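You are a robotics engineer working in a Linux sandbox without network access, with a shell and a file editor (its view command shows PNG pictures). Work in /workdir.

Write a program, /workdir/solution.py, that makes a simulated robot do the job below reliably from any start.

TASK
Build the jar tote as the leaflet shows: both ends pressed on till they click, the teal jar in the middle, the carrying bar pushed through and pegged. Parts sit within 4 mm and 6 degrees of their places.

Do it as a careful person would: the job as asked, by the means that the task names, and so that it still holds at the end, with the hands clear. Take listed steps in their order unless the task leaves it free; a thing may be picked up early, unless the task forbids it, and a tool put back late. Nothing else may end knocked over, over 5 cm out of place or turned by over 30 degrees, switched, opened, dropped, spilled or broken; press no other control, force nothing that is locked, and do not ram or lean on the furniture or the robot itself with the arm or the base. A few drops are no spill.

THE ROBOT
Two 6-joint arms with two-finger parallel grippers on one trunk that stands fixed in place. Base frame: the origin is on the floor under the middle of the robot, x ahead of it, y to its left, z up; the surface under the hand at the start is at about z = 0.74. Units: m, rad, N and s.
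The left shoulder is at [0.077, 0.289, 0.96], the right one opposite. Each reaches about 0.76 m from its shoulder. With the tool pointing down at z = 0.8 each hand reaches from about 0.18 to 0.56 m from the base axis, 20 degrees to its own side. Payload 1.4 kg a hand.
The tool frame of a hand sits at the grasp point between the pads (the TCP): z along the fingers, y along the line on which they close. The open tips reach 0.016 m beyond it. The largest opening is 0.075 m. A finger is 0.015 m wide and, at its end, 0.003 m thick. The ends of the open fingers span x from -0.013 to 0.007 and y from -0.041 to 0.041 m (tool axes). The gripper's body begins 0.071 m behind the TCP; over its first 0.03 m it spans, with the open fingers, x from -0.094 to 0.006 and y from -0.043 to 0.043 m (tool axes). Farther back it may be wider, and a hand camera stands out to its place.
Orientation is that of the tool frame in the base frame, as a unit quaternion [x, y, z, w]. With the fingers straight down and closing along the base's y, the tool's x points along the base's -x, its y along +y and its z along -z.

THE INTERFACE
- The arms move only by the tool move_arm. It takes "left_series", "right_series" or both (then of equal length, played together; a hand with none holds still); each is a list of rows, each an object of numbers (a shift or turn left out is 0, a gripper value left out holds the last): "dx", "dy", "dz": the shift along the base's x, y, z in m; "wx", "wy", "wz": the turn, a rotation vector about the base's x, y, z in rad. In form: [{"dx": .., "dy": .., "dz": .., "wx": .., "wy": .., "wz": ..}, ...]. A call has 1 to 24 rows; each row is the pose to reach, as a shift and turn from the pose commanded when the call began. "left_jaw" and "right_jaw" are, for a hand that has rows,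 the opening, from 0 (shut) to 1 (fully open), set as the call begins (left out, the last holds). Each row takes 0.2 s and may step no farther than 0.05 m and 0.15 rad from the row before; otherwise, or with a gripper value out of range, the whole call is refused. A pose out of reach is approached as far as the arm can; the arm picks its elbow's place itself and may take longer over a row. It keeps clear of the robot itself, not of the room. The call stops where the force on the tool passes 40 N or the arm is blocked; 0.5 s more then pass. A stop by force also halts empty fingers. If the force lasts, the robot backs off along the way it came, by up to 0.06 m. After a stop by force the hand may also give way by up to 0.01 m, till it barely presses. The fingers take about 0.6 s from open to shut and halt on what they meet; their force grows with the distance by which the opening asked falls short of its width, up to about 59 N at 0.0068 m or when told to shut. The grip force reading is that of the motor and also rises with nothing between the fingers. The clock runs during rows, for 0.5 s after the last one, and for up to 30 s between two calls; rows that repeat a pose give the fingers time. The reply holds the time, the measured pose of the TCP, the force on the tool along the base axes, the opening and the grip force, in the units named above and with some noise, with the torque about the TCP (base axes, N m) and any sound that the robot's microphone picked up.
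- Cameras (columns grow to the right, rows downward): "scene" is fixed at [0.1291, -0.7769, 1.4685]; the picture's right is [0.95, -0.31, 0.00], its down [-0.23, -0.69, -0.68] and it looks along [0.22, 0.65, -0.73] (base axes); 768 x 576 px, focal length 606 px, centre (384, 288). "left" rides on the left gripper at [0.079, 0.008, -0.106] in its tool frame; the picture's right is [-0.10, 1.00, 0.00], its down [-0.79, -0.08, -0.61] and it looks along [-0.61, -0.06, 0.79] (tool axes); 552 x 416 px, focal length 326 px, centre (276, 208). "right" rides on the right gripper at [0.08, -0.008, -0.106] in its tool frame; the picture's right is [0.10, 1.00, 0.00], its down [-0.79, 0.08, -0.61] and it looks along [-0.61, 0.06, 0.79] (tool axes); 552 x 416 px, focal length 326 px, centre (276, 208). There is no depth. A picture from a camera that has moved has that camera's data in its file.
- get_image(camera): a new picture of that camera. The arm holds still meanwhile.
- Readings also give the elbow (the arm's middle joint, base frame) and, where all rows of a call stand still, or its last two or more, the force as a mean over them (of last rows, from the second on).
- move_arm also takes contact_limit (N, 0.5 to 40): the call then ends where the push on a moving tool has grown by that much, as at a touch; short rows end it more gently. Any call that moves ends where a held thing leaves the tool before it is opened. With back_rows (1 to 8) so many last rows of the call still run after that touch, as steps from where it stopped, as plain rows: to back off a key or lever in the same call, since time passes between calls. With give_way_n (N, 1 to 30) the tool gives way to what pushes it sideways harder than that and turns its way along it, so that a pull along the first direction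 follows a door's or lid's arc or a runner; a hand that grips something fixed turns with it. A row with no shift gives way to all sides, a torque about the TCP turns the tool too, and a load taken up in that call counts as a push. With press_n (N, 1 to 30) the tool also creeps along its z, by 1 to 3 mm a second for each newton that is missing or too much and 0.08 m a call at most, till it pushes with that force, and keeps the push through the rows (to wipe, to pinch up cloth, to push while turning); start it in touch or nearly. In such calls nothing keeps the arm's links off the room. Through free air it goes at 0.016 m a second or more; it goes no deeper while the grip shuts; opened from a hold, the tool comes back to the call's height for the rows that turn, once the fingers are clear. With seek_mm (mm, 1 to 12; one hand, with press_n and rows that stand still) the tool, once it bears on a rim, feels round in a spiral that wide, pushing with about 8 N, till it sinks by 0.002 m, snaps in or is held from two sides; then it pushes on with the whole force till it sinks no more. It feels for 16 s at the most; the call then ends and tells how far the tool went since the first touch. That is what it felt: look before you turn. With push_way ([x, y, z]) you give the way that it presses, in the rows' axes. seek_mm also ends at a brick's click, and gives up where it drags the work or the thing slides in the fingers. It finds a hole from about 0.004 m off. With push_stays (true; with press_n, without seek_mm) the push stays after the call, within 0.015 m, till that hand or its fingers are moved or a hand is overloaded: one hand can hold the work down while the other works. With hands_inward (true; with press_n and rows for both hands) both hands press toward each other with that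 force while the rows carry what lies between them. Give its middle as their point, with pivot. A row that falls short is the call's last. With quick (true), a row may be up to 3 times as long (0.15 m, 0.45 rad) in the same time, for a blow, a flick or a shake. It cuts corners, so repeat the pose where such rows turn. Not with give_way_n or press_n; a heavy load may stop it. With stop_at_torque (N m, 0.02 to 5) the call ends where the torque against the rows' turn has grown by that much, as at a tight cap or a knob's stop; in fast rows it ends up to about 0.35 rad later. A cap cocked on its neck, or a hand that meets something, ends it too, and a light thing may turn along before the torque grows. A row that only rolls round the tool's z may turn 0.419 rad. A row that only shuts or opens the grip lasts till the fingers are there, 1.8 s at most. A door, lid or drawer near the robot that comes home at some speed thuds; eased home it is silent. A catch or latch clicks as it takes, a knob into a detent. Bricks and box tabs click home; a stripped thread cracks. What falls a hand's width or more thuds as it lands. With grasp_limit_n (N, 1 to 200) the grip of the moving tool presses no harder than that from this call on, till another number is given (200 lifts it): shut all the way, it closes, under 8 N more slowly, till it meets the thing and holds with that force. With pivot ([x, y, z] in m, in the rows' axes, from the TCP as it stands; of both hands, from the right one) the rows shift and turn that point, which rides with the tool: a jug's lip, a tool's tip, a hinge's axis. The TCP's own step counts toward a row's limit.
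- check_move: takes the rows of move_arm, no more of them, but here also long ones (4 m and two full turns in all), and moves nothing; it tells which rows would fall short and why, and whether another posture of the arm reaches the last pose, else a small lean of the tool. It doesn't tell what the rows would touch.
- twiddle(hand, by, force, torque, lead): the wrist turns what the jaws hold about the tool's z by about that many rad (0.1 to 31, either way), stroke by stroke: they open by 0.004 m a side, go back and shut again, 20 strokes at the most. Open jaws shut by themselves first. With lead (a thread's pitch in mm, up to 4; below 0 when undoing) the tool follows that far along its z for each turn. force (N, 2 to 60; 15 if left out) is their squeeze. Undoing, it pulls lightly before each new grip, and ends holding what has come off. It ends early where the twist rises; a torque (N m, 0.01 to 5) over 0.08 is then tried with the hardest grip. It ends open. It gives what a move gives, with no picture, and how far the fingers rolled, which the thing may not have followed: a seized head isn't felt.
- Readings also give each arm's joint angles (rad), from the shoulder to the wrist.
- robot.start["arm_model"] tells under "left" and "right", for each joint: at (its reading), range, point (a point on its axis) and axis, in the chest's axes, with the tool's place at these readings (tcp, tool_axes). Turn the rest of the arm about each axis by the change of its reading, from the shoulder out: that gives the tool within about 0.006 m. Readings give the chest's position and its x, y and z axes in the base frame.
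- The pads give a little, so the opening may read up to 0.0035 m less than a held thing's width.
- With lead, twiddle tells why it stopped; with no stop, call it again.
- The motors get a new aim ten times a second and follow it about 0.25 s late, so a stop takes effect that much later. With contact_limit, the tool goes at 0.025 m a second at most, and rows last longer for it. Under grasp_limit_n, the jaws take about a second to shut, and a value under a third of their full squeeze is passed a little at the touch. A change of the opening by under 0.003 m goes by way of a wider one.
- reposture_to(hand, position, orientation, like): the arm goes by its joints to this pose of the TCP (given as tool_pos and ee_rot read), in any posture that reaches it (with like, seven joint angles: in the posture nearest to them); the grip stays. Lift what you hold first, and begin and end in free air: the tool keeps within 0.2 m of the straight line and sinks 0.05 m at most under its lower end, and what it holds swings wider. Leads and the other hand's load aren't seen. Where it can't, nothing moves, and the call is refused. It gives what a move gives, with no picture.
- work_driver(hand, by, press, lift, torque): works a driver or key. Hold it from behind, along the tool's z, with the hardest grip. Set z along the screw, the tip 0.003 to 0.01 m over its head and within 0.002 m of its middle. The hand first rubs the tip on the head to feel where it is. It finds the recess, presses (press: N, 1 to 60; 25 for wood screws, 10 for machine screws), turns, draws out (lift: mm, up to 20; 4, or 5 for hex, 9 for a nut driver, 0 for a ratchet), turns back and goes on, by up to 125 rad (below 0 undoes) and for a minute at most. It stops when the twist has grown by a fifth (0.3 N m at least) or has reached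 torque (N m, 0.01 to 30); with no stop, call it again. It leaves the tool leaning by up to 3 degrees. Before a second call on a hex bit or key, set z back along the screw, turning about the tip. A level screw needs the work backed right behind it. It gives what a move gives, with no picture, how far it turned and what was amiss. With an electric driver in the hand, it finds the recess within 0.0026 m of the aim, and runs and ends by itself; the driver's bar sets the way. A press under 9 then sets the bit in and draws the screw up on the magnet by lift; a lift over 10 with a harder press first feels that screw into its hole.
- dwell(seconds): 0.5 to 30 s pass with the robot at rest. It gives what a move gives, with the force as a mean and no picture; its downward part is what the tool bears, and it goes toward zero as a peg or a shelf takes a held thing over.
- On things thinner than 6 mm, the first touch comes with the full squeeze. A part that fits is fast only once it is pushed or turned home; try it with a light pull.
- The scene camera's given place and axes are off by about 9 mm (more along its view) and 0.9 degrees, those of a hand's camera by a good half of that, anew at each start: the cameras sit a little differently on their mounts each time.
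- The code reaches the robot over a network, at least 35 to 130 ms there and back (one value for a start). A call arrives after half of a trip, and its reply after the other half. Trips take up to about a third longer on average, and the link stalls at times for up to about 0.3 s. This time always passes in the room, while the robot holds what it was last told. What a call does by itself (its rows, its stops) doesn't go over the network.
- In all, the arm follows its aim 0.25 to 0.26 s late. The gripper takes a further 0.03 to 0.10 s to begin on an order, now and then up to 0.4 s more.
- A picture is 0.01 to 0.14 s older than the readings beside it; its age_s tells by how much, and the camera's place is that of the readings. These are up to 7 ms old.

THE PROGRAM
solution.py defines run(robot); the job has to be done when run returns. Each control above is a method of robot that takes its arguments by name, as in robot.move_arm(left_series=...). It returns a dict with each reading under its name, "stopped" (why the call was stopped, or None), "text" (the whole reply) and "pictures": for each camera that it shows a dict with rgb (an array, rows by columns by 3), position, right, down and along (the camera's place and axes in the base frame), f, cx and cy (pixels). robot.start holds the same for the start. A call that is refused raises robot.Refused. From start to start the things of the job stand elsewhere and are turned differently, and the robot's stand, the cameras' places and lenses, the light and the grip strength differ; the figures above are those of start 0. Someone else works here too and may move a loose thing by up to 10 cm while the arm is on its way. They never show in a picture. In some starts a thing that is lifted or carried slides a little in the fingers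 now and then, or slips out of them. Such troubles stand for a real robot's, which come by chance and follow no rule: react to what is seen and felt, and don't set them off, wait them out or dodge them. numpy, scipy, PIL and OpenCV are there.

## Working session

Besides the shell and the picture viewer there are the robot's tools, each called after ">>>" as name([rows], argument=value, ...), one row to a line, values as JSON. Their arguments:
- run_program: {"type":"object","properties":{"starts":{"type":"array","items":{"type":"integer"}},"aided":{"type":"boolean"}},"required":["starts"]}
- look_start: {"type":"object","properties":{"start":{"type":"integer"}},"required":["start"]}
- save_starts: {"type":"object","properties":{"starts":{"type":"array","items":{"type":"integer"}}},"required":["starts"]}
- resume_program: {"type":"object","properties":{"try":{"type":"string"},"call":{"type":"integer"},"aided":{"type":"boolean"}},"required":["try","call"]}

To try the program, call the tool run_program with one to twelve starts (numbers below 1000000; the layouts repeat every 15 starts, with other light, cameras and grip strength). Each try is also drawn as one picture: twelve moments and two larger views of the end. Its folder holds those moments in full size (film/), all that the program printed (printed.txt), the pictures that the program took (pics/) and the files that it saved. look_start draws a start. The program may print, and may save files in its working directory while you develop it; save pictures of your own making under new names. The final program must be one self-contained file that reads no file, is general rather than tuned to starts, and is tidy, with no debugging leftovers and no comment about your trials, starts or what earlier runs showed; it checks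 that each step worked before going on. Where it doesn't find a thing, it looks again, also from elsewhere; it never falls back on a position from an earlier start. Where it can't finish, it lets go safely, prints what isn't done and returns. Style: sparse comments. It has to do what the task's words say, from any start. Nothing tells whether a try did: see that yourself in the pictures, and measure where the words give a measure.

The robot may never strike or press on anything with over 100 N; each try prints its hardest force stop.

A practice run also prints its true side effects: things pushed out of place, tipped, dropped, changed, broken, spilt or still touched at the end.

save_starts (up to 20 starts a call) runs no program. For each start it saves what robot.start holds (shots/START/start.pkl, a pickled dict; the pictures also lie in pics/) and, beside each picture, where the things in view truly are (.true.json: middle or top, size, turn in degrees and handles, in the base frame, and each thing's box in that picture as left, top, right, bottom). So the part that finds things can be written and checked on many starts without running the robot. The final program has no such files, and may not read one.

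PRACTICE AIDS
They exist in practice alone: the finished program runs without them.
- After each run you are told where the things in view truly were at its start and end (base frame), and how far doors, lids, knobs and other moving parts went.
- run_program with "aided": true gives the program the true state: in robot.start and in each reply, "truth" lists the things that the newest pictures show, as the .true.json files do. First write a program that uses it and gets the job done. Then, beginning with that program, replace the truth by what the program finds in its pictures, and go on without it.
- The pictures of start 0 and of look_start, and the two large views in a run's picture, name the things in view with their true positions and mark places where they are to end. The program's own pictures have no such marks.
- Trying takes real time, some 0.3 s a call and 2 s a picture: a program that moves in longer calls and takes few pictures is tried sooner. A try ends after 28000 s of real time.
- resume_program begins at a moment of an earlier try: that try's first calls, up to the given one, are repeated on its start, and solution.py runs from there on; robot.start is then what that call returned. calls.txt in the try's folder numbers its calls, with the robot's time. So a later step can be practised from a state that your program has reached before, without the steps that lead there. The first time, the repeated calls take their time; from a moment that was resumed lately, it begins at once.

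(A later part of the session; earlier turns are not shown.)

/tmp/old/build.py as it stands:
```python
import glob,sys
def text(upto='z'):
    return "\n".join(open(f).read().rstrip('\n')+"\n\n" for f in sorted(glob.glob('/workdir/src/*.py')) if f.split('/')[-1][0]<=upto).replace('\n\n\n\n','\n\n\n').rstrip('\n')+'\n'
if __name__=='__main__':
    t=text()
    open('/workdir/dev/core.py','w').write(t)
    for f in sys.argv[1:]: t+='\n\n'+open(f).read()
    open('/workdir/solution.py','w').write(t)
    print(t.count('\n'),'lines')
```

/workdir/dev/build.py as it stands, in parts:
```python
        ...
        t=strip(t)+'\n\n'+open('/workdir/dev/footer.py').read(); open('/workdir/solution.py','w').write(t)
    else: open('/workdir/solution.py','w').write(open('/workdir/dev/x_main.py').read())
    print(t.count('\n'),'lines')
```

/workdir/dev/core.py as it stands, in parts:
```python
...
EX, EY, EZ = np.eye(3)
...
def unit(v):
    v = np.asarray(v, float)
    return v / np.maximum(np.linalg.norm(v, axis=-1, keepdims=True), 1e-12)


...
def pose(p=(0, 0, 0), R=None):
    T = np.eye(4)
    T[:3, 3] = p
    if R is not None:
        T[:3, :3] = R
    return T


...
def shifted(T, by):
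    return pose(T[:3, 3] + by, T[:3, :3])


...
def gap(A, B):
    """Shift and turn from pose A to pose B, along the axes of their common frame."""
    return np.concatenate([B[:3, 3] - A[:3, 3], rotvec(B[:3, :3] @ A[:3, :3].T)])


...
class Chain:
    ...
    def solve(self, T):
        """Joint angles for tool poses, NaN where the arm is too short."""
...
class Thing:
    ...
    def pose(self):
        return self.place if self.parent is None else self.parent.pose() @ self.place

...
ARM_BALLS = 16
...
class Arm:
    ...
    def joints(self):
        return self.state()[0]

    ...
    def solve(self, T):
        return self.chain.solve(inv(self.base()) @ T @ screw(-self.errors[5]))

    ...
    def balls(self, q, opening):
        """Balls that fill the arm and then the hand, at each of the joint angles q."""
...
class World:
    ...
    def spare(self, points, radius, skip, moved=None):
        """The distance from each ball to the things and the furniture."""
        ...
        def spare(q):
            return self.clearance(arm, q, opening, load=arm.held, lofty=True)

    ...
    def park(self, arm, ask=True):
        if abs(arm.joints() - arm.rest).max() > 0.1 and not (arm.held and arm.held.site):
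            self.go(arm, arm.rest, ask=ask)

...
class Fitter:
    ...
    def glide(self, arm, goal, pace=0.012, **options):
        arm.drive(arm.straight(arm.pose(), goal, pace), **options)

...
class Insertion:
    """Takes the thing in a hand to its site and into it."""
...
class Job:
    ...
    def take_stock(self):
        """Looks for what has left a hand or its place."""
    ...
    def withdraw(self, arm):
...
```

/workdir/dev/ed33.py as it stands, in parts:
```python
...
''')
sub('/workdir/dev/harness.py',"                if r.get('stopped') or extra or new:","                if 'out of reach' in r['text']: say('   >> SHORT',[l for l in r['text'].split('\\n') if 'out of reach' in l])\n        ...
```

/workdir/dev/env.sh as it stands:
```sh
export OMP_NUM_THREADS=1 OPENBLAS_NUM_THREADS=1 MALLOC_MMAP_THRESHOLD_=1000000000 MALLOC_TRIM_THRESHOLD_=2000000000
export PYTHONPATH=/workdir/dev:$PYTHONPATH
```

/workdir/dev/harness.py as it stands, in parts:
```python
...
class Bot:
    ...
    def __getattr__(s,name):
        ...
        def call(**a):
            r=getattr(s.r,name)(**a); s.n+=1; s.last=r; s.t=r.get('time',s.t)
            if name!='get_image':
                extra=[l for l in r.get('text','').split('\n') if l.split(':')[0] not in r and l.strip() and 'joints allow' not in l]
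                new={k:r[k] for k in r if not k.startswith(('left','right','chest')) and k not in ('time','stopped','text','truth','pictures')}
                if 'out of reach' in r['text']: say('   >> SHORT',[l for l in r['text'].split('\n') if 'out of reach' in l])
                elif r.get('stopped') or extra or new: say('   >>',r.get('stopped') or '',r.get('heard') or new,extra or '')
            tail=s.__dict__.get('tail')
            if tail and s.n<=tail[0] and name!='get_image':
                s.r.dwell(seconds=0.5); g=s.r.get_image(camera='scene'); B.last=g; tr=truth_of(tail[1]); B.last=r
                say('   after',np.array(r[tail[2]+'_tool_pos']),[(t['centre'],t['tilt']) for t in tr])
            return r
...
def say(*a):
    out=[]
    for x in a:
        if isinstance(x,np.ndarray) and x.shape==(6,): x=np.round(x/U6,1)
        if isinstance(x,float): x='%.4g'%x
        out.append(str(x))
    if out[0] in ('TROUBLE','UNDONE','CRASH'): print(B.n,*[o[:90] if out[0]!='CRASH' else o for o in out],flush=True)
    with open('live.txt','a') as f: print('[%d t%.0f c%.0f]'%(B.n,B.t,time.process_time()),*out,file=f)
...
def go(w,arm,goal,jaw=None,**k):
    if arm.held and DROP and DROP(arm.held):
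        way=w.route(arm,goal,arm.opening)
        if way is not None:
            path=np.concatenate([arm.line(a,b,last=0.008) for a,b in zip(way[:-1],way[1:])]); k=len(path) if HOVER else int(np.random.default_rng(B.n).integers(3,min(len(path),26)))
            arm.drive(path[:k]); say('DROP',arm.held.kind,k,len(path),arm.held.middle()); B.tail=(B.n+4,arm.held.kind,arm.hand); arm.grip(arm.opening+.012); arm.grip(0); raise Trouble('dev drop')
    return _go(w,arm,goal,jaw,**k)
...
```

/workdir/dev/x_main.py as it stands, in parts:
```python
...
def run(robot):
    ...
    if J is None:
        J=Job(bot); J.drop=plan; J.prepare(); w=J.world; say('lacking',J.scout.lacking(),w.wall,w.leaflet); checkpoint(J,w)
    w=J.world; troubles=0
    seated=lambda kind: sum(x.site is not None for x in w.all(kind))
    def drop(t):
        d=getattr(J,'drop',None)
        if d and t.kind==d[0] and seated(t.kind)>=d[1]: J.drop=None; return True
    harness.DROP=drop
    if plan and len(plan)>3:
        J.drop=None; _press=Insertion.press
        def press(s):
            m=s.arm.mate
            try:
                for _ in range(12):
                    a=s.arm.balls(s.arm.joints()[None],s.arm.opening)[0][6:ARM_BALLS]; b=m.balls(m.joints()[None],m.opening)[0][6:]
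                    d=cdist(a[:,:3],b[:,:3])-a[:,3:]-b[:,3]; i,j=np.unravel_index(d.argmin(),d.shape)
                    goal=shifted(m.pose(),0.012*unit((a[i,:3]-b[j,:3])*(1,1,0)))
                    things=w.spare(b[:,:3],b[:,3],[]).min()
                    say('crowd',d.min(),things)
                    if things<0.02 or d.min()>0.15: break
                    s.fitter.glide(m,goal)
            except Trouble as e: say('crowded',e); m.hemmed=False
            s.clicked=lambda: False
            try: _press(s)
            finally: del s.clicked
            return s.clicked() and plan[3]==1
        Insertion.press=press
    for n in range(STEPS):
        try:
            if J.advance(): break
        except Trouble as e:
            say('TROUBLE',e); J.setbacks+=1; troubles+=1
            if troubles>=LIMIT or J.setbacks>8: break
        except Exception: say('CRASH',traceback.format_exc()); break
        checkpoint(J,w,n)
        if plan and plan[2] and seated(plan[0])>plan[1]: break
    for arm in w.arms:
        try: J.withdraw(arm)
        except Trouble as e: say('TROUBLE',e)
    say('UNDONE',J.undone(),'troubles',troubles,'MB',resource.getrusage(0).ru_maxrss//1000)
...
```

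>>> run_program(starts=[430,415,400])

```text
start 430: the program ran to its end; ended at 171 s after 97 calls; force stops 0; side effects: none; picture: runs/069_start430/film.png
truly, at the start (base frame, m): tote floor middle [0.422, -0.079, 0.751], turned -91.0 degrees; turned peg middle [0.296, -0.146, 0.766], turned 76.0 degrees; turned peg middle [0.299, -0.476, 0.766], turned -126.0 degrees; side slat middle [0.552, -0.05, 0.754], turned 93.0 degrees; side slat middle [0.616, -0.087, 0.754], turned -95.0 degrees; side slat middle [0.287, 0.134, 0.754], turned -93.0 degrees; side slat middle [0.354, 0.225, 0.754], turned -87.0 degrees; painted jar middle [0.57, -0.322, 0.77], turned 25.0 degrees; painted jar middle [0.34, -0.313, 0.77], turned 63.0 degrees; painted jar middle [0.452, -0.367, 0.77], turned -31.0 degrees; carrying bar middle [0.505, -0.246, 0.748], turned 1.0 degrees; tote end middle [0.524, 0.238, 0.833], turned -62.0 degrees; tote end middle [0.557, 0.176, 0.833], turned -62.0 degrees; slotted stand middle [0.54, 0.207, 0.758], turned -62.0 degrees; peg block middle [0.345, -0.405, 0.754], turned -90.0 degrees
truly, at the end (base frame, m): tote floor middle [0.423, -0.08, 0.751], turned -91.0 degrees; turned peg middle [0.296, -0.146, 0.766], turned 76.0 degrees; turned peg middle [0.299, -0.476, 0.766], turned -126.0 degrees; side slat middle [0.552, -0.05, 0.754], turned 93.0 degrees; side slat middle [0.616, -0.087, 0.754], turned -95.0 degrees; side slat middle [0.287, 0.134, 0.754], turned -93.0 degrees; side slat middle [0.354, 0.225, 0.754], turned -87.0 degrees; painted jar middle [0.57, -0.322, 0.77], turned 25.0 degrees; painted jar middle [0.34, -0.313, 0.77], turned 63.0 degrees; painted jar middle [0.452, -0.367, 0.77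], turned -31.0 degrees; carrying bar middle [0.505, -0.246, 0.748], turned 1.0 degrees; tote end middle [0.421, -0.195, 0.838], turned -91.0 degrees; tote end middle [0.425, 0.035, 0.838], turned -91.0 degrees; peg block middle [0.345, -0.405, 0.754], turned -90.0 degrees; small pink t-shirt middle [0.422, -0.606, 0.766]; slotted stand middle [0.539, 0.208, 0.758], turned -62.0 degrees
97 UNDONE ['lower slat', 'lower slat', 'upper slat', 'upper slat', 'jar', 'teal jar', 'jar', "bar's  troubles 0 MB 158

start 415: the program ran to its end; ended at 163 s after 93 calls; force stops 0; side effects: none; picture: runs/069_start415/film.png
truly, at the start (base frame, m): tote floor middle [0.422, -0.079, 0.751], turned -91.0 degrees; turned peg middle [0.296, -0.146, 0.766], turned 76.0 degrees; turned peg middle [0.299, -0.476, 0.766], turned -126.0 degrees; side slat middle [0.552, -0.05, 0.754], turned 93.0 degrees; side slat middle [0.616, -0.087, 0.754], turned -95.0 degrees; side slat middle [0.287, 0.134, 0.754], turned -93.0 degrees; side slat middle [0.354, 0.225, 0.754], turned -87.0 degrees; painted jar middle [0.57, -0.322, 0.77], turned 25.0 degrees; painted jar middle [0.34, -0.313, 0.77], turned 63.0 degrees; painted jar middle [0.452, -0.367, 0.77], turned -31.0 degrees; carrying bar middle [0.505, -0.246, 0.748], turned 1.0 degrees; tote end middle [0.524, 0.238, 0.833], turned -62.0 degrees; tote end middle [0.557, 0.176, 0.833], turned -62.0 degrees; slotted stand middle [0.54, 0.207, 0.758], turned -62.0 degrees; peg block middle [0.345, -0.405, 0.754], turned -90.0 degrees
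truly, at the end (base frame, m): tote floor middle [0.422, -0.08, 0.751], turned -91.0 degrees; turned peg middle [0.296, -0.146, 0.766], turned 76.0 degrees; turned peg middle [0.299, -0.476, 0.766], turned -126.0 degrees; side slat middle [0.552, -0.05, 0.754], turned 93.0 degrees; side slat middle [0.616, -0.087, 0.754], turned -95.0 degrees; side slat middle [0.287, 0.134, 0.754], turned -93.0 degrees; side slat middle [0.354, 0.225, 0.754], turned -87.0 degrees; painted jar middle [0.57, -0.322, 0.77], turned 25.0 degrees; painted jar middle [0.34, -0.313, 0.77], turned 63.0 degrees; painted jar middle [0.452, -0.367, 0.77], turned -31.0 degrees; carrying bar middle [0.505, -0.246, 0.748], turned 1.0 degrees; tote end middle [0.421, -0.195, 0.838], turned -90.0 degrees; tote end middle [0.423, 0.035, 0.838], turned -90.0 degrees; peg block middle [0.345, -0.405, 0.754], turned -90.0 degrees; small pink t-shirt middle [0.422, -0.606, 0.766]
93 UNDONE ['lower slat', 'lower slat', 'upper slat', 'upper slat', 'jar', 'teal jar', 'jar', "bar's  troubles 0 MB 155

start 400: the program ran to its end; ended at 168 s after 92 calls; force stops 0; side effects: none; picture: runs/069_start400/film.png
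truly, at the start (base frame, m): tote floor middle [0.422, -0.079, 0.751], turned -91.0 degrees; turned peg middle [0.296, -0.146, 0.766], turned 76.0 degrees; turned peg middle [0.299, -0.476, 0.766], turned -126.0 degrees; side slat middle [0.552, -0.05, 0.754], turned 93.0 degrees; side slat middle [0.616, -0.087, 0.754], turned -95.0 degrees; side slat middle [0.287, 0.134, 0.754], turned -93.0 degrees; side slat middle [0.354, 0.225, 0.754], turned -87.0 degrees; painted jar middle [0.57, -0.322, 0.77], turned 25.0 degrees; painted jar middle [0.34, -0.313, 0.77], turned 63.0 degrees; painted jar middle [0.452, -0.367, 0.77], turned -31.0 degrees; carrying bar middle [0.505, -0.246, 0.748], turned 1.0 degrees; tote end middle [0.524, 0.238, 0.833], turned -62.0 degrees; tote end middle [0.557, 0.176, 0.833], turned -62.0 degrees; peg block middle [0.345, -0.405, 0.754], turned -90.0 degrees; slotted stand middle [0.54, 0.207, 0.758], turned -62.0 degrees; small pink t-shirt middle [0.422, -0.606, 0.766]
truly, at the end (base frame, m): tote floor middle [0.42, -0.075, 0.751], turned -91.0 degrees; turned peg middle [0.296, -0.146, 0.766], turned 76.0 degrees; turned peg middle [0.299, -0.476, 0.766], turned -126.0 degrees; side slat middle [0.552, -0.05, 0.754], turned 93.0 degrees; side slat middle [0.616, -0.087, 0.754], turned -95.0 degrees; side slat middle [0.287, 0.134, 0.754], turned -93.0 degrees; side slat middle [0.354, 0.225, 0.754], turned -87.0 degrees; painted jar middle [0.57, -0.322, 0.77], turned 25.0 degrees; painted jar middle [0.34, -0.313, 0.77], turned 63.0 degrees; painted jar middle [0.452, -0.367, 0.77], turned -31.0 degrees; carrying bar middle [0.505, -0.246, 0.748], turned 1.0 degrees; tote end middle [0.418, -0.19, 0.838], turned -91.0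 degrees; tote end middle [0.422, 0.04, 0.838], turned -91.0 degrees; peg block middle [0.345, -0.405, 0.754], turned -90.0 degrees; small pink t-shirt middle [0.422, -0.606, 0.766]; slotted stand middle [0.539, 0.208, 0.758], turned -62.0 degrees
92 UNDONE ['lower slat', 'lower slat', 'upper slat', 'upper slat', 'jar', 'teal jar', 'jar', "bar's  troubles 0 MB 155
```

```bash
cd /workdir/runs; for s in 430 415 400; do echo == $s; grep -E "crowd|SHORT|HALT|MAKE|press|snap|left \[" 069_start$s/live.txt | cut -c1-230; done
```

```text
== 430
[27 t52 c13] plan end 0.9924 left [  0.   0. 146.] [ 0.77  0.   -0.64] tip 0
[53 t98 c16] crowd 0.122 0.04
[54 t100 c16] crowd 0.1106 0.02826
[55 t101 c16] crowd 0.09947 0.01678
[56 t103 c16]    >>  snap 
[56 t103 c16]    press 4 [[-0.8, -0.9, -2.7], [-0.8, -0.9, -2.7]] tilt [-0.   0.1  0. ] sd 0.88  F [-3.9  2.   4.5]
[57 t104 c16]    press 8 [[-1.8, -0.4, -3.1], [-1.6, -0.4, -3.1]] tilt [ 0.   0.3 -0.2] sd 1.00  F [ 0.  -0.5  7.1]
[58 t105 c16]    press 12 [[-3.1, -0.7, -4.0], [-3.0, -0.7, -4.0]] tilt [ 0.1  0.5 -0.2] sd 0.97  F [ 5.  -5.3  9.6]
[59 t107 c17] HALT left [0. 0. 0. 0. 0. 0.]
[64 t114 c17] left [ 0. -0. -0.  0. -0. -0.] 0 True
[64 t114 c17] plan end 0.3006 left [  0.   0. 146.] [ 0.5   0.   -0.87] tip 0
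[87 t154 c19] crowd 0.4225 0.04
[88 t156 c19]    >>  snap 
[88 t156 c19]    press 4 [[-1.2, 0.9, -0.7], [-1.4, 0.9, -0.6]] tilt [0.1 0.2 0.3] sd 0.76  F [-0.3  0.9  5.7]
[89 t157 c19]    press 8 [[-1.8, 1.5, -1.0], [-2.0, 1.5, -0.9]] tilt [0.1 0.4 0.3] sd 0.95  F [0.2 0.2 6.1]
[90 t158 c19]    press 12 [[-2.8, 1.2, -2.0], [-3.1, 1.2, -1.9]] tilt [0.1 0.6 0.3] sd 0.93  F [ 3.7 -2.2 11.1]
[91 t159 c19]    press 16 [[-3.9, 0.8, -2.4], [-4.1, 0.8, -2.3]] tilt [0.1 0.7 0.3] sd 0.98  F [ 0.  -0.1 12. ]
[95 t165 c19] left [-0.  0. -0. -0.  0.  0.] 0 True
== 415
[27 t51 c12] plan end 1 left [  0.   0. 146.] [ 0.87  0.   -0.5 ] tip 0
[50 t94 c15] crowd 0.1521 0.01929
[51 t95 c15]    >>  snap 
[51 t95 c15]    press 4 [[-0.3, -0.5, -0.7], [-0.1, -0.5, -0.9]] tilt [-0.1  0.2 -0.2] sd 0.68  F [ 1.7 -0.4  5.9]
[52 t96 c15]    press 8 [[-1.5, 0.1, -1.7], [-1.6, 0.1, -1.6]] tilt [0.  0.3 0.1] sd 0.84  F [ 4.4 -2.6  7. ]
[53 t97 c15]    press 12 [[-2.8, -0.6, -4.1], [-2.9, -0.6, -4.1]] tilt [-0.1  0.5  0.1] sd 0.87  F [-0.9  0.7  9.6]
[54 t99 c15] HALT left [0. 0. 0. 0. 0. 0.]
[59 t104 c15] left [ 0. -0.  0. -0. -0.  0.] 0 True
[59 t104 c15] plan end 0.3175 left [  0.   0. 146.] [ 0.5   0.   -0.87] tip 0
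[83 t146 c16] crowd 0.4232 0.04
[84 t147 c16]    >>  snap 
[84 t147 c16]    press 4 [[-0.4, 1.0, -0.1], [-0.4, 1.0, -0.1]] tilt [0.  0.1 0. ] sd 0.86  F [2.8 0.8 6.4]
[85 t148 c16]    press 8 [[-1.0, 0.2, -0.8], [-0.9, 0.2, -0.8]] tilt [ 0.   0.2 -0.1] sd 0.90  F [-0.5  0.6  5.7]
[86 t150 c16]    press 12 [[-1.6, 0.5, -1.2], [-1.5, 0.5, -1.2]] tilt [ 0.1  0.3 -0.2] sd 0.91  F [ 2.6 -0.2  9.5]
[87 t151 c16]    press 16 [[-3.5, 0.5, -1.9], [-3.5, 0.5, -1.9]] tilt [ 0.1  0.6 -0. ] sd 0.93  F [ 0.8  0.4 12.4]
[91 t157 c17] left [-0.   0.1  0.   0.  -0.   0. ] 0 True
== 400
[28 t53 c11] plan end 1.035 left [  0.   0. 146.] [ 0.77  0.   -0.64] tip 0
[52 t98 c14] crowd 0.126 0.01893
[53 t100 c14]    press 4 [[4.9, 0.8, 6.8], [4.8, 0.8, 6.9]] tilt [ 0.1 -1.   0.1] sd 0.81  F [ 1.8 -0.7  7.8]
[54 t101 c14]    >>  snap 
[54 t101 c14]    press 8 [[-0.4, -0.3, -3.3], [-0.2, -0.3, -3.3]] tilt [-0.   0.1 -0.3] sd 0.98  F [ 1.1 -0.1  9. ]
[55 t102 c14]    press 12 [[-1.3, -1.3, -3.7], [-1.2, -1.3, -3.8]] tilt [-0.1  0.1 -0.2] sd 1.03  F [ 3.9 -2.6  9.7]
[56 t104 c14] HALT left [0. 0. 0. 0. 0. 0.]
[61 t110 c15] left [-0.  0. -0.  0. -0. -0.] 0 True
[61 t110 c15] plan end 0.2913 left [  0.   0. 146.] [ 0.5   0.   -0.87] tip 0
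[80 t146 c16] crowd 0.4226 0.04
[81 t147 c16]    >>  snap 
[81 t147 c16]    press 4 [[-0.3, 0.3, -0.4], [-0.2, 0.3, -0.4]] tilt [-0.   0.1 -0.1] sd 0.70  F [ 3.1 -0.9  7.1]
[82 t148 c16]    press 8 [[-1.5, -0.1, -1.0], [-1.5, -0.1, -1.1]] tilt [-0.1  0.3 -0. ] sd 0.72  F [ 3.2 -1.   7.7]
[83 t149 c16]    press 12 [[-2.4, 0.2, -1.6], [-2.4, 0.2, -1.7]] tilt [-0.   0.4 -0. ] sd 0.74  F [ 3.8 -2.6 11.1]
[84 t150 c16]    press 16 [[-3.0, -0.3, -2.4], [-2.9, -0.3, -2.5]] tilt [-0.1  0.5 -0.1] sd 0.75  F [ 2.8 -1.4 14. ]
[90 t162 c17] left [-0.  0.  0.  0.  0. -0.] 0 True
```

```bash
cd /workdir/runs; for s in 430 415 400; do echo == $s; grep -B3 -A3 -E "HALT" 069_start$s/live.txt | cut -c1-330; done; grep -h ">>" 068_start*/live.txt | cut -c1-250
```

```text
== 430
[57 t104 c16]    press 8 [[-1.8, -0.4, -3.1], [-1.6, -0.4, -3.1]] tilt [ 0.   0.3 -0.2] sd 1.00  F [ 0.  -0.5  7.1]
[58 t105 c16]    press 12 [[-3.1, -0.7, -4.0], [-3.0, -0.7, -4.0]] tilt [ 0.1  0.5 -0.2] sd 0.97  F [ 5.  -5.3  9.6]
[59 t107 c17]    >> stopped in row 4 (left hand): the arm was blocked; the commanded pose is now the measured one {'stops so far': 1, 'stopped in row 4 (left hand)': 'the arm was blocked; the commanded pose is now the measured one'} 
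[59 t107 c17] HALT left [0. 0. 0. 0. 0. 0.]
[60 t108 c17]    >>  {'stops so far': 1} 
[61 t111 c17]    >>  {'stops so far': 1} 
[62 t114 c17]    >>  {'stops so far': 1} 
== 415
[52 t96 c15]    press 8 [[-1.5, 0.1, -1.7], [-1.6, 0.1, -1.6]] tilt [0.  0.3 0.1] sd 0.84  F [ 4.4 -2.6  7. ]
[53 t97 c15]    press 12 [[-2.8, -0.6, -4.1], [-2.9, -0.6, -4.1]] tilt [-0.1  0.5  0.1] sd 0.87  F [-0.9  0.7  9.6]
[54 t99 c15]    >> stopped in row 3 (left hand): the arm was blocked; the commanded pose is now the measured one {'stops so far': 1, 'stopped in row 3 (left hand)': 'the arm was blocked; the commanded pose is now the measured one'} 
[54 t99 c15] HALT left [0. 0. 0. 0. 0. 0.]
[55 t100 c15]    >>  {'stops so far': 1} 
[56 t101 c15]    >>  {'stops so far': 1} 
[57 t104 c15]    >>  {'stops so far': 1} 
== 400
[54 t101 c14]    press 8 [[-0.4, -0.3, -3.3], [-0.2, -0.3, -3.3]] tilt [-0.   0.1 -0.3] sd 0.98  F [ 1.1 -0.1  9. ]
[55 t102 c14]    press 12 [[-1.3, -1.3, -3.7], [-1.2, -1.3, -3.8]] tilt [-0.1  0.1 -0.2] sd 1.03  F [ 3.9 -2.6  9.7]
[56 t104 c14]    >> stopped in row 4 (left hand): the arm was blocked; the commanded pose is now the measured one {'stops so far': 1, 'stopped in row 4 (left hand)': 'the arm was blocked; the commanded pose is now the measured one'} 
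[56 t104 c14] HALT left [0. 0. 0. 0. 0. 0.]
[57 t105 c14]    >>  {'stops so far': 1} 
[58 t107 c14]    >>  {'stops so far': 1} 
[59 t110 c14]    >>  {'stops so far': 1} 
[54 t107 c15]    >>  snap 
[93 t174 c18]    >>  snap 
[53 t97 c16]    >>  snap 
[56 t101 c16]    >> stopped in row 3 (left hand): the arm was blocked; the commanded pose is now the measured one {'stops so far': 1, 'stopped in row 3 (left hand)': 'the arm was blocked; the commanded pose is now the measured one'} 
[57 t102 c16]    >>  {'stops so far': 1} 
[58 t103 c16]    >>  {'stops so far': 1} 
[59 t106 c16]    >>  {'stops so far': 1} 
[62 t111 c16]    >>  {'stops so far': 1} 
[63 t115 c17]    >>  {'stops so far': 1} 
[64 t117 c17]    >>  {'stops so far': 1} 
[66 t120 c17]    >>  {'stops so far': 1} 
[68 t122 c17]    >>  {'stops so far': 1} 
[69 t123 c17]    >>  {'stops so far': 1} 
[70 t125 c17]    >>  {'stops so far': 1} 
[71 t126 c17]    >>  {'stops so far': 1} 
[72 t127 c17]    >>  {'stops so far': 1} 
[73 t130 c17]    >>  {'stops so far': 1} 
[75 t135 c17]    >>  {'stops so far': 1} 
[77 t137 c18]    >>  {'stops so far': 1} 
[79 t139 c18]    >>  {'stops so far': 1} 
[80 t140 c18]    >>  {'stops so far': 1} 
[81 t142 c18]    >>  {'stops so far': 1} 
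[82 t144 c18]    >>  {'stops so far': 1} 
[83 t145 c18]    >>  {'stops so far': 1} 
[85 t148 c18]    >>  {'stops so far': 1} 
[86 t149 c18]    >>  {'stops so far': 1} 
[87 t150 c18]    >>  snap 
[88 t151 c18]    >>  {'stops so far': 1} 
[89 t152 c18]    >>  {'stops so far': 1} 
[90 t154 c18]    >>  {'stops so far': 1} 
[91 t156 c18]    >>  {'stops so far': 1} 
[92 t158 c18]    >>  {'stops so far': 1} 
[94 t163 c19]    >>  {'stops so far': 1} 
[95 t164 c19]    >>  {'stops so far': 1} 
[52 t98 c16]    >>  snap 
[54 t101 c16]    >> stopped in row 3 (left hand): the arm was blocked; the commanded pose is now the measured one {'stops so far': 1, 'stopped in row 3 (left hand)': 'the arm was blocked; the commanded pose is now the measured one'} 
[55 t102 c16]    >>  {'stops so far': 1} 
[56 t103 c16]    >>  {'stops so far': 1} 
[57 t106 c16]    >>  {'stops so far': 1} 
[60 t111 c17]    >>  {'stops so far': 1} 
[61 t116 c17]    >>  {'stops so far': 1} 
[62 t117 c17]    >>  {'stops so far': 1} 
[64 t120 c17]    >>  {'stops so far': 1} 
[66 t122 c18]    >>  {'stops so far': 1} 
[67 t124 c18]    >>  {'stops so far': 1} 
[68 t127 c18]    >>  {'stops so far': 1} 
[70 t132 c18]    >>  {'stops so far': 1} 
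[71 t133 c18]    >>  {'stops so far': 1} 
[73 t135 c18]    >>  {'stops so far': 1} 
[75 t137 c18]    >>  {'stops so far': 1} 
[76 t139 c18]    >>  {'stops so far': 1} 
[77 t140 c18]    >>  {'stops so far': 1} 
[78 t141 c18]    >>  {'stops so far': 1} 
[79 t143 c18]    >>  {'stops so far': 1} 
[81 t145 c19]    >>  {'stops so far': 1} 
[82 t146 c19]    >>  snap 
[83 t147 c19]    >>  {'stops so far': 1} 
[84 t148 c19]    >>  {'stops so far': 1} 
[85 t150 c19]    >>  {'stops so far': 1} 
[86 t151 c19]    >>  {'stops so far': 1} 
[87 t153 c19]    >>  {'stops so far': 1} 
[88 t155 c19]    >>  {'stops so far': 1} 
[90 t160 c19]    >>  {'stops so far': 1} 
[91 t161 c19]    >>  {'stops so far': 1} 
```

```bash
cd /workdir/dev; . ./env.sh; python - <<'E'
t=open('x_main.py').read()
t=t.replace("unit((a[i,:3]-b[j,:3])*(1,1,0))","unit(unit(a[i,:3]-b[j,:3])+EZ*(things<0.03)*1.5)").replace("things<0.02 or d.min()>0.15","things<0.008 or d.min()>0.25 or d.min()<0.035").replace("range(12):\n                    a=","range(25):\n                    a=")
t=t.replace("""    for arm in w.arms:
        try: J.withdraw(arm)""","""    if plan and len(plan)>3:
        l,r=w.arms
        w.park(l); w.go(r,r.solve(pose((0.36,-0.08,1.03),r.chain.first[:3,:3]))); w.go(l,l.solve(pose((0.36,0.16,1.03),l.chain.first[:3,:3])),ask=False)
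        try: J.fitter.glide(l,shifted(l.pose(),-0.2*EY),free=plan[3]==1)
        except Trouble as e: say('TROUBLE',e)
        J.take_stock(); say('rest',abs(r.joints()-r.rest).max())
        goal=shifted(l.pose(),0.08*EY); J.fitter.glide(l,goal); say('after',gap(goal,l.pose()))
    for arm in w.arms:
        try: J.withdraw(arm)""")
open('x_main.py','w').write(t)
t=open('harness.py').read()
t=t.replace("k not in ('time',","k not in ('stops so far','time',")
open('harness.py','w').write(t)
E
python build.py
```

```text
2817 lines
```

>>> run_program(starts=[430,400])

```text
start 430: the program crashed; ended at 104 s after 53 calls; force stops 0; side effects: tt end0 is still touched; picture: runs/070_start430/film.png
truly, at the start (base frame, m): tote floor middle [0.422, -0.079, 0.751], turned -91.0 degrees; turned peg middle [0.296, -0.146, 0.766], turned 76.0 degrees; turned peg middle [0.299, -0.476, 0.766], turned -126.0 degrees; side slat middle [0.552, -0.05, 0.754], turned 93.0 degrees; side slat middle [0.616, -0.087, 0.754], turned -95.0 degrees; side slat middle [0.287, 0.134, 0.754], turned -93.0 degrees; side slat middle [0.354, 0.225, 0.754], turned -87.0 degrees; painted jar middle [0.57, -0.322, 0.77], turned 25.0 degrees; painted jar middle [0.34, -0.313, 0.77], turned 63.0 degrees; painted jar middle [0.452, -0.367, 0.77], turned -31.0 degrees; carrying bar middle [0.505, -0.246, 0.748], turned 1.0 degrees; tote end middle [0.524, 0.238, 0.833], turned -62.0 degrees; tote end middle [0.557, 0.176, 0.833], turned -62.0 degrees; slotted stand middle [0.54, 0.207, 0.758], turned -62.0 degrees; peg block middle [0.345, -0.405, 0.754], turned -90.0 degrees
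truly, at the end (base frame, m): tote floor middle [0.422, -0.079, 0.751], turned -91.0 degrees; turned peg middle [0.296, -0.146, 0.766], turned 76.0 degrees; turned peg middle [0.299, -0.476, 0.766], turned -126.0 degrees; side slat middle [0.552, -0.05, 0.754], turned 93.0 degrees; side slat middle [0.616, -0.087, 0.754], turned -95.0 degrees; side slat middle [0.287, 0.134, 0.754], turned -93.0 degrees; side slat middle [0.354, 0.225, 0.754], turned -87.0 degrees; painted jar middle [0.57, -0.322, 0.77], turned 25.0 degrees; painted jar middle [0.34, -0.313, 0.77], turned 63.0 degrees; painted jar middle [0.452, -0.367, 0.77], turned -31.0 degrees; carrying bar middle [0.505, -0.246, 0.748], turned 1.0 degrees; tote end middle [0.259, 0.298, 0.959], turned 0.0 degrees; tote end middle [0.557, 0.176, 0.833], turned -62.0 degrees; peg block middle [0.345, -0.405, 0.754], turned -90.0 degrees; small pink t-shirt middle [0.422, -0.606, 0.766]; slotted stand middle [0.54, 0.207, 0.758], turned -62.0 degrees
51 CRASH Traceback (most recent call last):
  File "solution.py", line 37, in run
    if J.advance(): break
       ~~~~~~~~~^^
  File "/workdir/dev/core.py", line 2770, in advance
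    self.fill(steps[0])
    ~~~~~~~~~^^^^^^^^^^
  File "/workdir/dev/core.py", line 2713, in fill
    Insertion(self.fitter, arm, sites[np.argmin(costs)]).run()
    ~~~~~~~~~~~~~~~~~~~~~~~~~~~~~~~~~~~~~~~~~~~~~~~~~~~~~~~~^^
  File "/workdir/dev/core.py", line 2422, in run
    self.fit()
    ~~~~~~~~^^
  File "/workdir/dev/core.py", line 2438, in fit
    if self.goes_in():
       ~~~~~~~~~~~~^^
  File "/workdir/dev/core.py", line 2526, in goes_in
    return self.enter()
           ~~~~~~~~~~^^
  File "/workdir/dev/core.py", line 2513, in enter
    return self.press()
           ~~~~~~~~~~^^
  File "solution.py", line 24, in press
    goal=shifted(m.pose(),0.012*unit(unit(a[i,:3]-b[j,:3])+EZ*(things<0.03)*1.5))
                                                               ^^^^^^
UnboundLocalError: cannot access local variable 'things' where it is not associated with a value

Traceback (most recent call last):
  File "solution.py", line 46, in run
    w.park(l); w.go(r,r.solve(pose((0.36,-0.08,1.03),r.chain.first[:3,:3]))); w.go(l,l.solve(pose((0.36,0.16,1.03),l.chain.first[:3,:3])),ask=False)
               ~~~~^^^^^^^^^^^^^^^^^^^^^^^^^^^^^^^^^^^^^^^^^^^^^^^^^^^^^^^^^
  File "/workdir/dev/harness.py", line 61, in go
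    return _go(w,arm,goal,jaw,**k)
  File "/workdir/dev/core.py", line 1531, in go
    raise Trouble(f"out of the {arm.hand} arm's reach")
core.Trouble: out of the right arm's reach

start 400: the program crashed; ended at 112 s after 57 calls; force stops 0; side effects: tt end0 is still touched; picture: runs/070_start400/film.png
truly, at the start (base frame, m): tote floor middle [0.422, -0.079, 0.751], turned -91.0 degrees; turned peg middle [0.296, -0.146, 0.766], turned 76.0 degrees; turned peg middle [0.299, -0.476, 0.766], turned -126.0 degrees; side slat middle [0.552, -0.05, 0.754], turned 93.0 degrees; side slat middle [0.616, -0.087, 0.754], turned -95.0 degrees; side slat middle [0.287, 0.134, 0.754], turned -93.0 degrees; side slat middle [0.354, 0.225, 0.754], turned -87.0 degrees; painted jar middle [0.57, -0.322, 0.77], turned 25.0 degrees; painted jar middle [0.34, -0.313, 0.77], turned 63.0 degrees; painted jar middle [0.452, -0.367, 0.77], turned -31.0 degrees; carrying bar middle [0.505, -0.246, 0.748], turned 1.0 degrees; tote end middle [0.524, 0.238, 0.833], turned -62.0 degrees; tote end middle [0.557, 0.176, 0.833], turned -62.0 degrees; peg block middle [0.345, -0.405, 0.754], turned -90.0 degrees; slotted stand middle [0.54, 0.207, 0.758], turned -62.0 degrees; small pink t-shirt middle [0.422, -0.606, 0.766]
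truly, at the end (base frame, m): tote floor middle [0.421, -0.079, 0.751], turned -91.0 degrees; turned peg middle [0.296, -0.146, 0.766], turned 76.0 degrees; turned peg middle [0.299, -0.476, 0.766], turned -126.0 degrees; side slat middle [0.552, -0.05, 0.754], turned 93.0 degrees; side slat middle [0.616, -0.087, 0.754], turned -95.0 degrees; side slat middle [0.287, 0.134, 0.754], turned -93.0 degrees; side slat middle [0.354, 0.225, 0.754], turned -87.0 degrees; painted jar middle [0.57, -0.322, 0.77], turned 25.0 degrees; painted jar middle [0.34, -0.313, 0.77], turned 63.0 degrees; painted jar middle [0.452, -0.367, 0.77], turned -31.0 degrees; carrying bar middle [0.505, -0.246, 0.748], turned 1.0 degrees; tote end middle [0.269, 0.299, 0.95], turned -1.0 degrees; tote end middle [0.556, 0.177, 0.833], turned -62.0 degrees; peg block middle [0.345, -0.405, 0.754], turned -90.0 degrees; small pink t-shirt middle [0.422, -0.606, 0.766]; slotted stand middle [0.539, 0.208, 0.758], turned -62.0 degrees
55 CRASH Traceback (most recent call last):
  File "solution.py", line 37, in run
    if J.advance(): break
       ~~~~~~~~~^^
  File "/workdir/dev/core.py", line 2770, in advance
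    self.fill(steps[0])
    ~~~~~~~~~^^^^^^^^^^
  File "/workdir/dev/core.py", line 2713, in fill
    Insertion(self.fitter, arm, sites[np.argmin(costs)]).run()
    ~~~~~~~~~~~~~~~~~~~~~~~~~~~~~~~~~~~~~~~~~~~~~~~~~~~~~~~~^^
  File "/workdir/dev/core.py", line 2422, in run
    self.fit()
    ~~~~~~~~^^
  File "/workdir/dev/core.py", line 2438, in fit
    if self.goes_in():
       ~~~~~~~~~~~~^^
  File "/workdir/dev/core.py", line 2526, in goes_in
    return self.enter()
           ~~~~~~~~~~^^
  File "/workdir/dev/core.py", line 2513, in enter
    return self.press()
           ~~~~~~~~~~^^
  File "solution.py", line 24, in press
    goal=shifted(m.pose(),0.012*unit(unit(a[i,:3]-b[j,:3])+EZ*(things<0.03)*1.5))
                                                               ^^^^^^
UnboundLocalError: cannot access local variable 'things' where it is not associated with a value

Traceback (most recent call last):
  File "solution.py", line 46, in run
    w.park(l); w.go(r,r.solve(pose((0.36,-0.08,1.03),r.chain.first[:3,:3]))); w.go(l,l.solve(pose((0.36,0.16,1.03),l.chain.first[:3,:3])),ask=False)
               ~~~~^^^^^^^^^^^^^^^^^^^^^^^^^^^^^^^^^^^^^^^^^^^^^^^^^^^^^^^^^
  File "/workdir/dev/harness.py", line 61, in go
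    return _go(w,arm,goal,jaw,**k)
  File "/workdir/dev/core.py", line 1531, in go
    raise Trouble(f"out of the {arm.hand} arm's reach")
core.Trouble: out of the right arm's reach
```

```bash
cd /workdir/runs; for s in 430 400; do echo == $s; grep -E "crowd|>>|HALT|MAKE|press|snap|left \[|TROUBLE|CRASH|rest|after" 070_start$s/live.txt | cut -c1-260; done
```

```text
== 430
[27 t50 c11] plan end 1 left [  0.   0. 146.] [ 0.87  0.   -0.5 ] tip 0
[51 t95 c13] CRASH Traceback (most recent call last):
    return self.press()
  File "solution.py", line 24, in press
== 400
[28 t53 c11] plan end 0.9874 left [  0.   0. 146.] [ 0.77  0.   -0.64] tip 0
[55 t103 c13] CRASH Traceback (most recent call last):
    return self.press()
  File "solution.py", line 24, in press
```

```bash
cd /workdir/dev; . ./env.sh; cp x_main_068.py x_main.py; python - <<'E'
t=open('x_main.py').read()
t=t.replace("""            s.clicked=lambda: False
""","""            m=s.arm.mate
            try:
                for _ in range(25):
                    a=s.arm.balls(s.arm.joints()[None],s.arm.opening)[0][6:ARM_BALLS]; b=m.balls(m.joints()[None],m.opening)[0][6:]
                    d=cdist(a[:,:3],b[:,:3])-a[:,3:]-b[:,3]; i,j=np.unravel_index(d.argmin(),d.shape)
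                    things=w.spare(b[:,:3],b[:,3],[]).min()
                    goal=shifted(m.pose(),0.012*unit(unit(a[i,:3]-b[j,:3])+EZ*(things<0.03)*1.0))
                    say('crowd',d.min(),things)
                    if things<0.008 or d.min()>0.25 or d.min()<0.035: break
                    s.fitter.glide(m,goal)
            except Trouble as e: say('crowded',e); m.hemmed=False
            s.clicked=lambda: False
""")
t=t.replace("""        Insertion.press=press
""","""        Insertion.press=press
        l,r=w.arms
        try:
            w.park(l); w.go(r,r.solve(r.chain.first)); w.go(l,l.solve(l.chain.first),ask=False)
            try: J.fitter.glide(l,shifted(l.pose(),-0.17*EY),free=plan[3]==1)
            except Trouble as e: say('TROUBLE',e)
            J.take_stock(); say('rest',abs(r.joints()-r.rest).max())
            goal=shifted(l.pose(),0.08*EY); J.fitter.glide(l,goal); say('after',gap(goal,l.pose()))
        except Trouble as e: say('TROUBLE',e)
""")
open('x_main.py','w').write(t)
E
python build.py; python -m py_compile x_main.py
```

```text
2817 lines
```

>>> run_program(starts=[430,400])

```text
start 430: the program ran to its end; ended at 243 s after 131 calls; force stops 0; side effects: none; picture: runs/071_start430/film.png
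truly, at the start (base frame, m): tote floor middle [0.422, -0.079, 0.751], turned -91.0 degrees; turned peg middle [0.296, -0.146, 0.766], turned 76.0 degrees; turned peg middle [0.299, -0.476, 0.766], turned -126.0 degrees; side slat middle [0.552, -0.05, 0.754], turned 93.0 degrees; side slat middle [0.616, -0.087, 0.754], turned -95.0 degrees; side slat middle [0.287, 0.134, 0.754], turned -93.0 degrees; side slat middle [0.354, 0.225, 0.754], turned -87.0 degrees; painted jar middle [0.57, -0.322, 0.77], turned 25.0 degrees; painted jar middle [0.34, -0.313, 0.77], turned 63.0 degrees; painted jar middle [0.452, -0.367, 0.77], turned -31.0 degrees; carrying bar middle [0.505, -0.246, 0.748], turned 1.0 degrees; tote end middle [0.524, 0.238, 0.833], turned -62.0 degrees; tote end middle [0.557, 0.176, 0.833], turned -62.0 degrees; slotted stand middle [0.54, 0.207, 0.758], turned -62.0 degrees; peg block middle [0.345, -0.405, 0.754], turned -90.0 degrees
truly, at the end (base frame, m): tote floor middle [0.435, -0.062, 0.751], turned -89.0 degrees; turned peg middle [0.296, -0.146, 0.766], turned 76.0 degrees; turned peg middle [0.299, -0.476, 0.766], turned -126.0 degrees; side slat middle [0.552, -0.05, 0.754], turned 93.0 degrees; side slat middle [0.616, -0.087, 0.754], turned -95.0 degrees; side slat middle [0.287, 0.134, 0.754], turned -93.0 degrees; side slat middle [0.354, 0.225, 0.754], turned -87.0 degrees; painted jar middle [0.57, -0.322, 0.77], turned 25.0 degrees; painted jar middle [0.34, -0.313, 0.77], turned 63.0 degrees; painted jar middle [0.452, -0.367, 0.77], turned -31.0 degrees; carrying bar middle [0.505, -0.246, 0.748], turned 1.0 degrees; tote end middle [0.437, -0.177, 0.838], turned -89.0 degrees; tote end middle [0.433, 0.053, 0.838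], turned -88.0 degrees; peg block middle [0.345, -0.405, 0.754], turned -90.0 degrees; small pink t-shirt middle [0.422, -0.606, 0.766]; slotted stand middle [0.54, 0.207, 0.758], turned -62.0 degrees
31 TROUBLE out of the left arm's reach
131 UNDONE ['lower slat', 'lower slat', 'upper slat', 'upper slat', 'jar', 'teal jar', 'jar', "bar's  troubles 0 MB 156

start 400: the program ran to its end; ended at 211 s after 111 calls; force stops 0; side effects: none; picture: runs/071_start400/film.png
truly, at the start (base frame, m): tote floor middle [0.422, -0.079, 0.751], turned -91.0 degrees; turned peg middle [0.296, -0.146, 0.766], turned 76.0 degrees; turned peg middle [0.299, -0.476, 0.766], turned -126.0 degrees; side slat middle [0.552, -0.05, 0.754], turned 93.0 degrees; side slat middle [0.616, -0.087, 0.754], turned -95.0 degrees; side slat middle [0.287, 0.134, 0.754], turned -93.0 degrees; side slat middle [0.354, 0.225, 0.754], turned -87.0 degrees; painted jar middle [0.57, -0.322, 0.77], turned 25.0 degrees; painted jar middle [0.34, -0.313, 0.77], turned 63.0 degrees; painted jar middle [0.452, -0.367, 0.77], turned -31.0 degrees; carrying bar middle [0.505, -0.246, 0.748], turned 1.0 degrees; tote end middle [0.524, 0.238, 0.833], turned -62.0 degrees; tote end middle [0.557, 0.176, 0.833], turned -62.0 degrees; peg block middle [0.345, -0.405, 0.754], turned -90.0 degrees; slotted stand middle [0.54, 0.207, 0.758], turned -62.0 degrees; small pink t-shirt middle [0.422, -0.606, 0.766]
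truly, at the end (base frame, m): tote floor middle [0.418, -0.079, 0.751], turned -91.0 degrees; turned peg middle [0.296, -0.146, 0.766], turned 76.0 degrees; turned peg middle [0.299, -0.476, 0.766], turned -126.0 degrees; side slat middle [0.552, -0.05, 0.754], turned 93.0 degrees; side slat middle [0.616, -0.087, 0.754], turned -95.0 degrees; side slat middle [0.287, 0.134, 0.754], turned -93.0 degrees; side slat middle [0.354, 0.225, 0.754], turned -87.0 degrees; painted jar middle [0.57, -0.322, 0.77], turned 25.0 degrees; painted jar middle [0.34, -0.313, 0.77], turned 63.0 degrees; painted jar middle [0.452, -0.367, 0.77], turned -31.0 degrees; carrying bar middle [0.505, -0.246, 0.748], turned 1.0 degrees; tote end middle [0.415, -0.194, 0.838], turned -91.0 degrees; tote end middle [0.42, 0.036, 0.838], turned -91.0 degrees; peg block middle [0.345, -0.405, 0.754], turned -90.0 degrees; small pink t-shirt middle [0.422, -0.606, 0.766]; slotted stand middle [0.54, 0.208, 0.758], turned -62.0 degrees
31 TROUBLE out of the left arm's reach
111 UNDONE ['lower slat', 'lower slat', 'upper slat', 'upper slat', 'jar', 'teal jar', 'jar', "bar's  troubles 0 MB 155
```

```bash
cd /workdir/runs; for s in 430 400; do echo == $s; grep -E "crowd|>>|HALT|MAKE|press|snap|left \[|TROUBLE|CRASH|rest|after" 071_start$s/live.txt | cut -c1-260; done
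```

```text
== 430
[31 t62 c11] TROUBLE out of the left arm's reach
[31 t62 c11] rest 1.294
[32 t65 c11] after [ 0.8 -0.3 -0.9  0.1  0.1  0.2]
[32 t65 c11] plan end 1 left [  0.   0. 146.] [ 0.87  0.   -0.5 ] tip 0
[56 t113 c13] crowd 0.131 0.03039
[57 t115 c13] crowd 0.119 0.02105
[58 t116 c13] crowd 0.11 0.02058
[59 t118 c13] crowd 0.1004 0.02084
[60 t120 c13] crowd 0.09145 0.02557
[61 t121 c13] crowd 0.0829 0.03365
[62 t123 c13] crowd 0.07719 0.03507
[63 t124 c13] crowd 0.07195 0.03533
[64 t126 c13] crowd 0.06803 0.03537
[65 t127 c13] crowd 0.064 0.03509
[66 t129 c13] crowd 0.06088 0.03544
[67 t130 c13] crowd 0.05766 0.03524
[68 t132 c13] crowd 0.05424 0.03546
[69 t134 c13] crowd 0.05103 0.03597
[70 t136 c13] crowd 0.04795 0.03713
[71 t137 c13] crowd 0.04531 0.0378
[72 t139 c13] crowd 0.04261 0.03878
[73 t141 c13] crowd 0.03989 0.03993
[74 t143 c13] crowd 0.03731 0.04
[75 t145 c13] crowd 0.03279 0.04
[76 t146 c14]    >>  snap 
[76 t146 c14]    press 4 [[-9.8, 3.7, -0.6], [-10.2, 3.7, -1.1]] tilt [-0.7  0.3  0.7] sd 0.91  F [-3.5  9.4  5.8]
[77 t148 c14]    press 8 [[-12.5, 5.8, -1.8], [-13.1, 5.7, -2.4]] tilt [-0.9  0.5  0.9] sd 0.78  F [-2.3 10.4  7.1]
[78 t149 c14]    press 12 [[-13.5, 5.3, -3.2], [-14.0, 5.3, -3.8]] tilt [-0.8  0.8  0.7] sd 0.83  F [-3.8 10.9 11.5]
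[79 t150 c14]    press 16 [[-15.4, 3.5, -5.2], [-15.8, 3.5, -6.0]] tilt [-1.1  1.3  0.5] sd 0.89  F [-3.4  9.7 16.5]
[84 t158 c14] left [-0.1  0.1  0.  -0.  -0.  -0. ] 0 True
[84 t158 c14] plan end 0.3146 left [  0.   0. 146.] [ 0.5   0.   -0.87] tip 0
[109 t203 c16] crowd 0.1226 0.03075
[110 t205 c16] crowd 0.1061 0.04
[111 t206 c16] crowd 0.09055 0.02669
[112 t208 c16] crowd 0.07792 0.02357
[113 t210 c16] crowd 0.06752 0.01896
[114 t212 c16] crowd 0.05774 0.01873
[115 t214 c16] crowd 0.05134 0.01922
[116 t216 c16] crowd 0.04446 0.01937
[117 t218 c16] crowd 0.03755 0.02021
[118 t220 c16] crowd 0.02996 0.02157
[119 t222 c16]    press 4 [[-1.1, 1.8, 2.7], [-1.4, 1.8, 2.8]] tilt [ 0.1 -0.3  0.5] sd 0.72  F [0.5 1.5 4.4]
[120 t223 c16]    press 8 [[-4.8, 4.0, -0.6], [-5.4, 4.0, -0.6]] tilt [0.1 0.1 0.8] sd 0.85  F [-2.1  3.5  5.8]
[121 t224 c16]    >>  snap 
[121 t224 c16]    press 12 [[-6.5, 3.6, -2.2], [-7.0, 3.6, -2.1]] tilt [0.1 0.5 0.8] sd 0.95  F [3.5 0.9 8.9]
[122 t225 c16]    >> SHORT ['left hand out of reach, approached as far as the arm can: row 2 (row 2: the arm would meet the other arm; short by 0.005 m and 0.017 rad)']
[122 t225 c16] HALT left [-19.1  11.7 -28.5   5.1   4.6  -0.7]
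[127 t231 c16] left [-0.1  0.1 -0.   0.  -0.   0.1] 0 True
== 400
[31 t64 c11] TROUBLE out of the left arm's reach
[31 t64 c11] rest 0.6322
[32 t67 c11] after [ 0.6  0.6  0.   0.1 -0.4  0.1]
[32 t67 c11] plan end 0.9859 left [  0.   0. 146.] [ 0.77  0.   -0.64] tip 0
[62 t123 c14] crowd 0.1117 0.04
[63 t125 c14] crowd 0.09962 0.03157
[64 t127 c14] crowd 0.0879 0.02152
[65 t128 c14] crowd 0.08079 0.01635
[66 t130 c14] crowd 0.07249 0.009596
[67 t132 c14] crowd 0.06493 0.003725
[68 t133 c14]    press 4 [[-3.4, -1.5, 0.0], [-3.4, -1.5, 0.1]] tilt [0.1 0.7 0.1] sd 0.93  F [-2.   2.2 -0.9]
[69 t135 c14]    >>  snap 
[69 t135 c14]    press 8 [[-3.9, -1.9, -3.0], [-3.8, -1.9, -3.2]] tilt [-0.4  0.9 -0.1] sd 1.06  F [-3.   2.9  6. ]
[70 t136 c14]    press 12 [[-5.5, -1.9, -4.1], [-5.6, -1.9, -4.3]] tilt [-0.2  0.9  0.1] sd 1.11  F [ 2.5 -1.9 11. ]
[71 t137 c14]    press 16 [[-6.8, -2.9, -5.8], [-6.8, -2.9, -6.1]] tilt [-0.4  1.2 -0. ] sd 1.13  F [-0.8  0.4 14.7]
[78 t150 c14] left [-0.  0.  0.  0. -0. -0.] 0 True
[78 t150 c14] plan end 0.2848 left [  0.   0. 146.] [ 0.5   0.   -0.87] tip 0
[99 t188 c16] crowd 0.4238 0.04
[100 t190 c16]    press 4 [[-0.1, -2.2, 10.2], [-0.3, -2.2, 10.2]] tilt [-0.  -0.2  0.2] sd 0.72  F [ 1.9  0.3 12. ]
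[101 t191 c16]    press 8 [[-1.3, -2.3, 9.5], [-1.4, -2.3, 9.4]] tilt [-0.1 -0.   0.2] sd 0.76  F [ 0.7  0.6 15.4]
[102 t192 c16]    >>  snap 
[102 t192 c16]    press 12 [[-2.0, 0.2, -2.0], [-2.1, 0.2, -2.0]] tilt [-0.1  0.2  0.1] sd 0.84  F [-0.1  1.8 13.6]
[103 t193 c16]    press 16 [[-2.5, 0.2, -2.3], [-2.6, 0.2, -2.3]] tilt [-0.1  0.3  0.1] sd 1.03  F [ 2.5  0.8 11.8]
[109 t204 c16] left [0. 0. 0. 0. 0. 0.] 0 True
```

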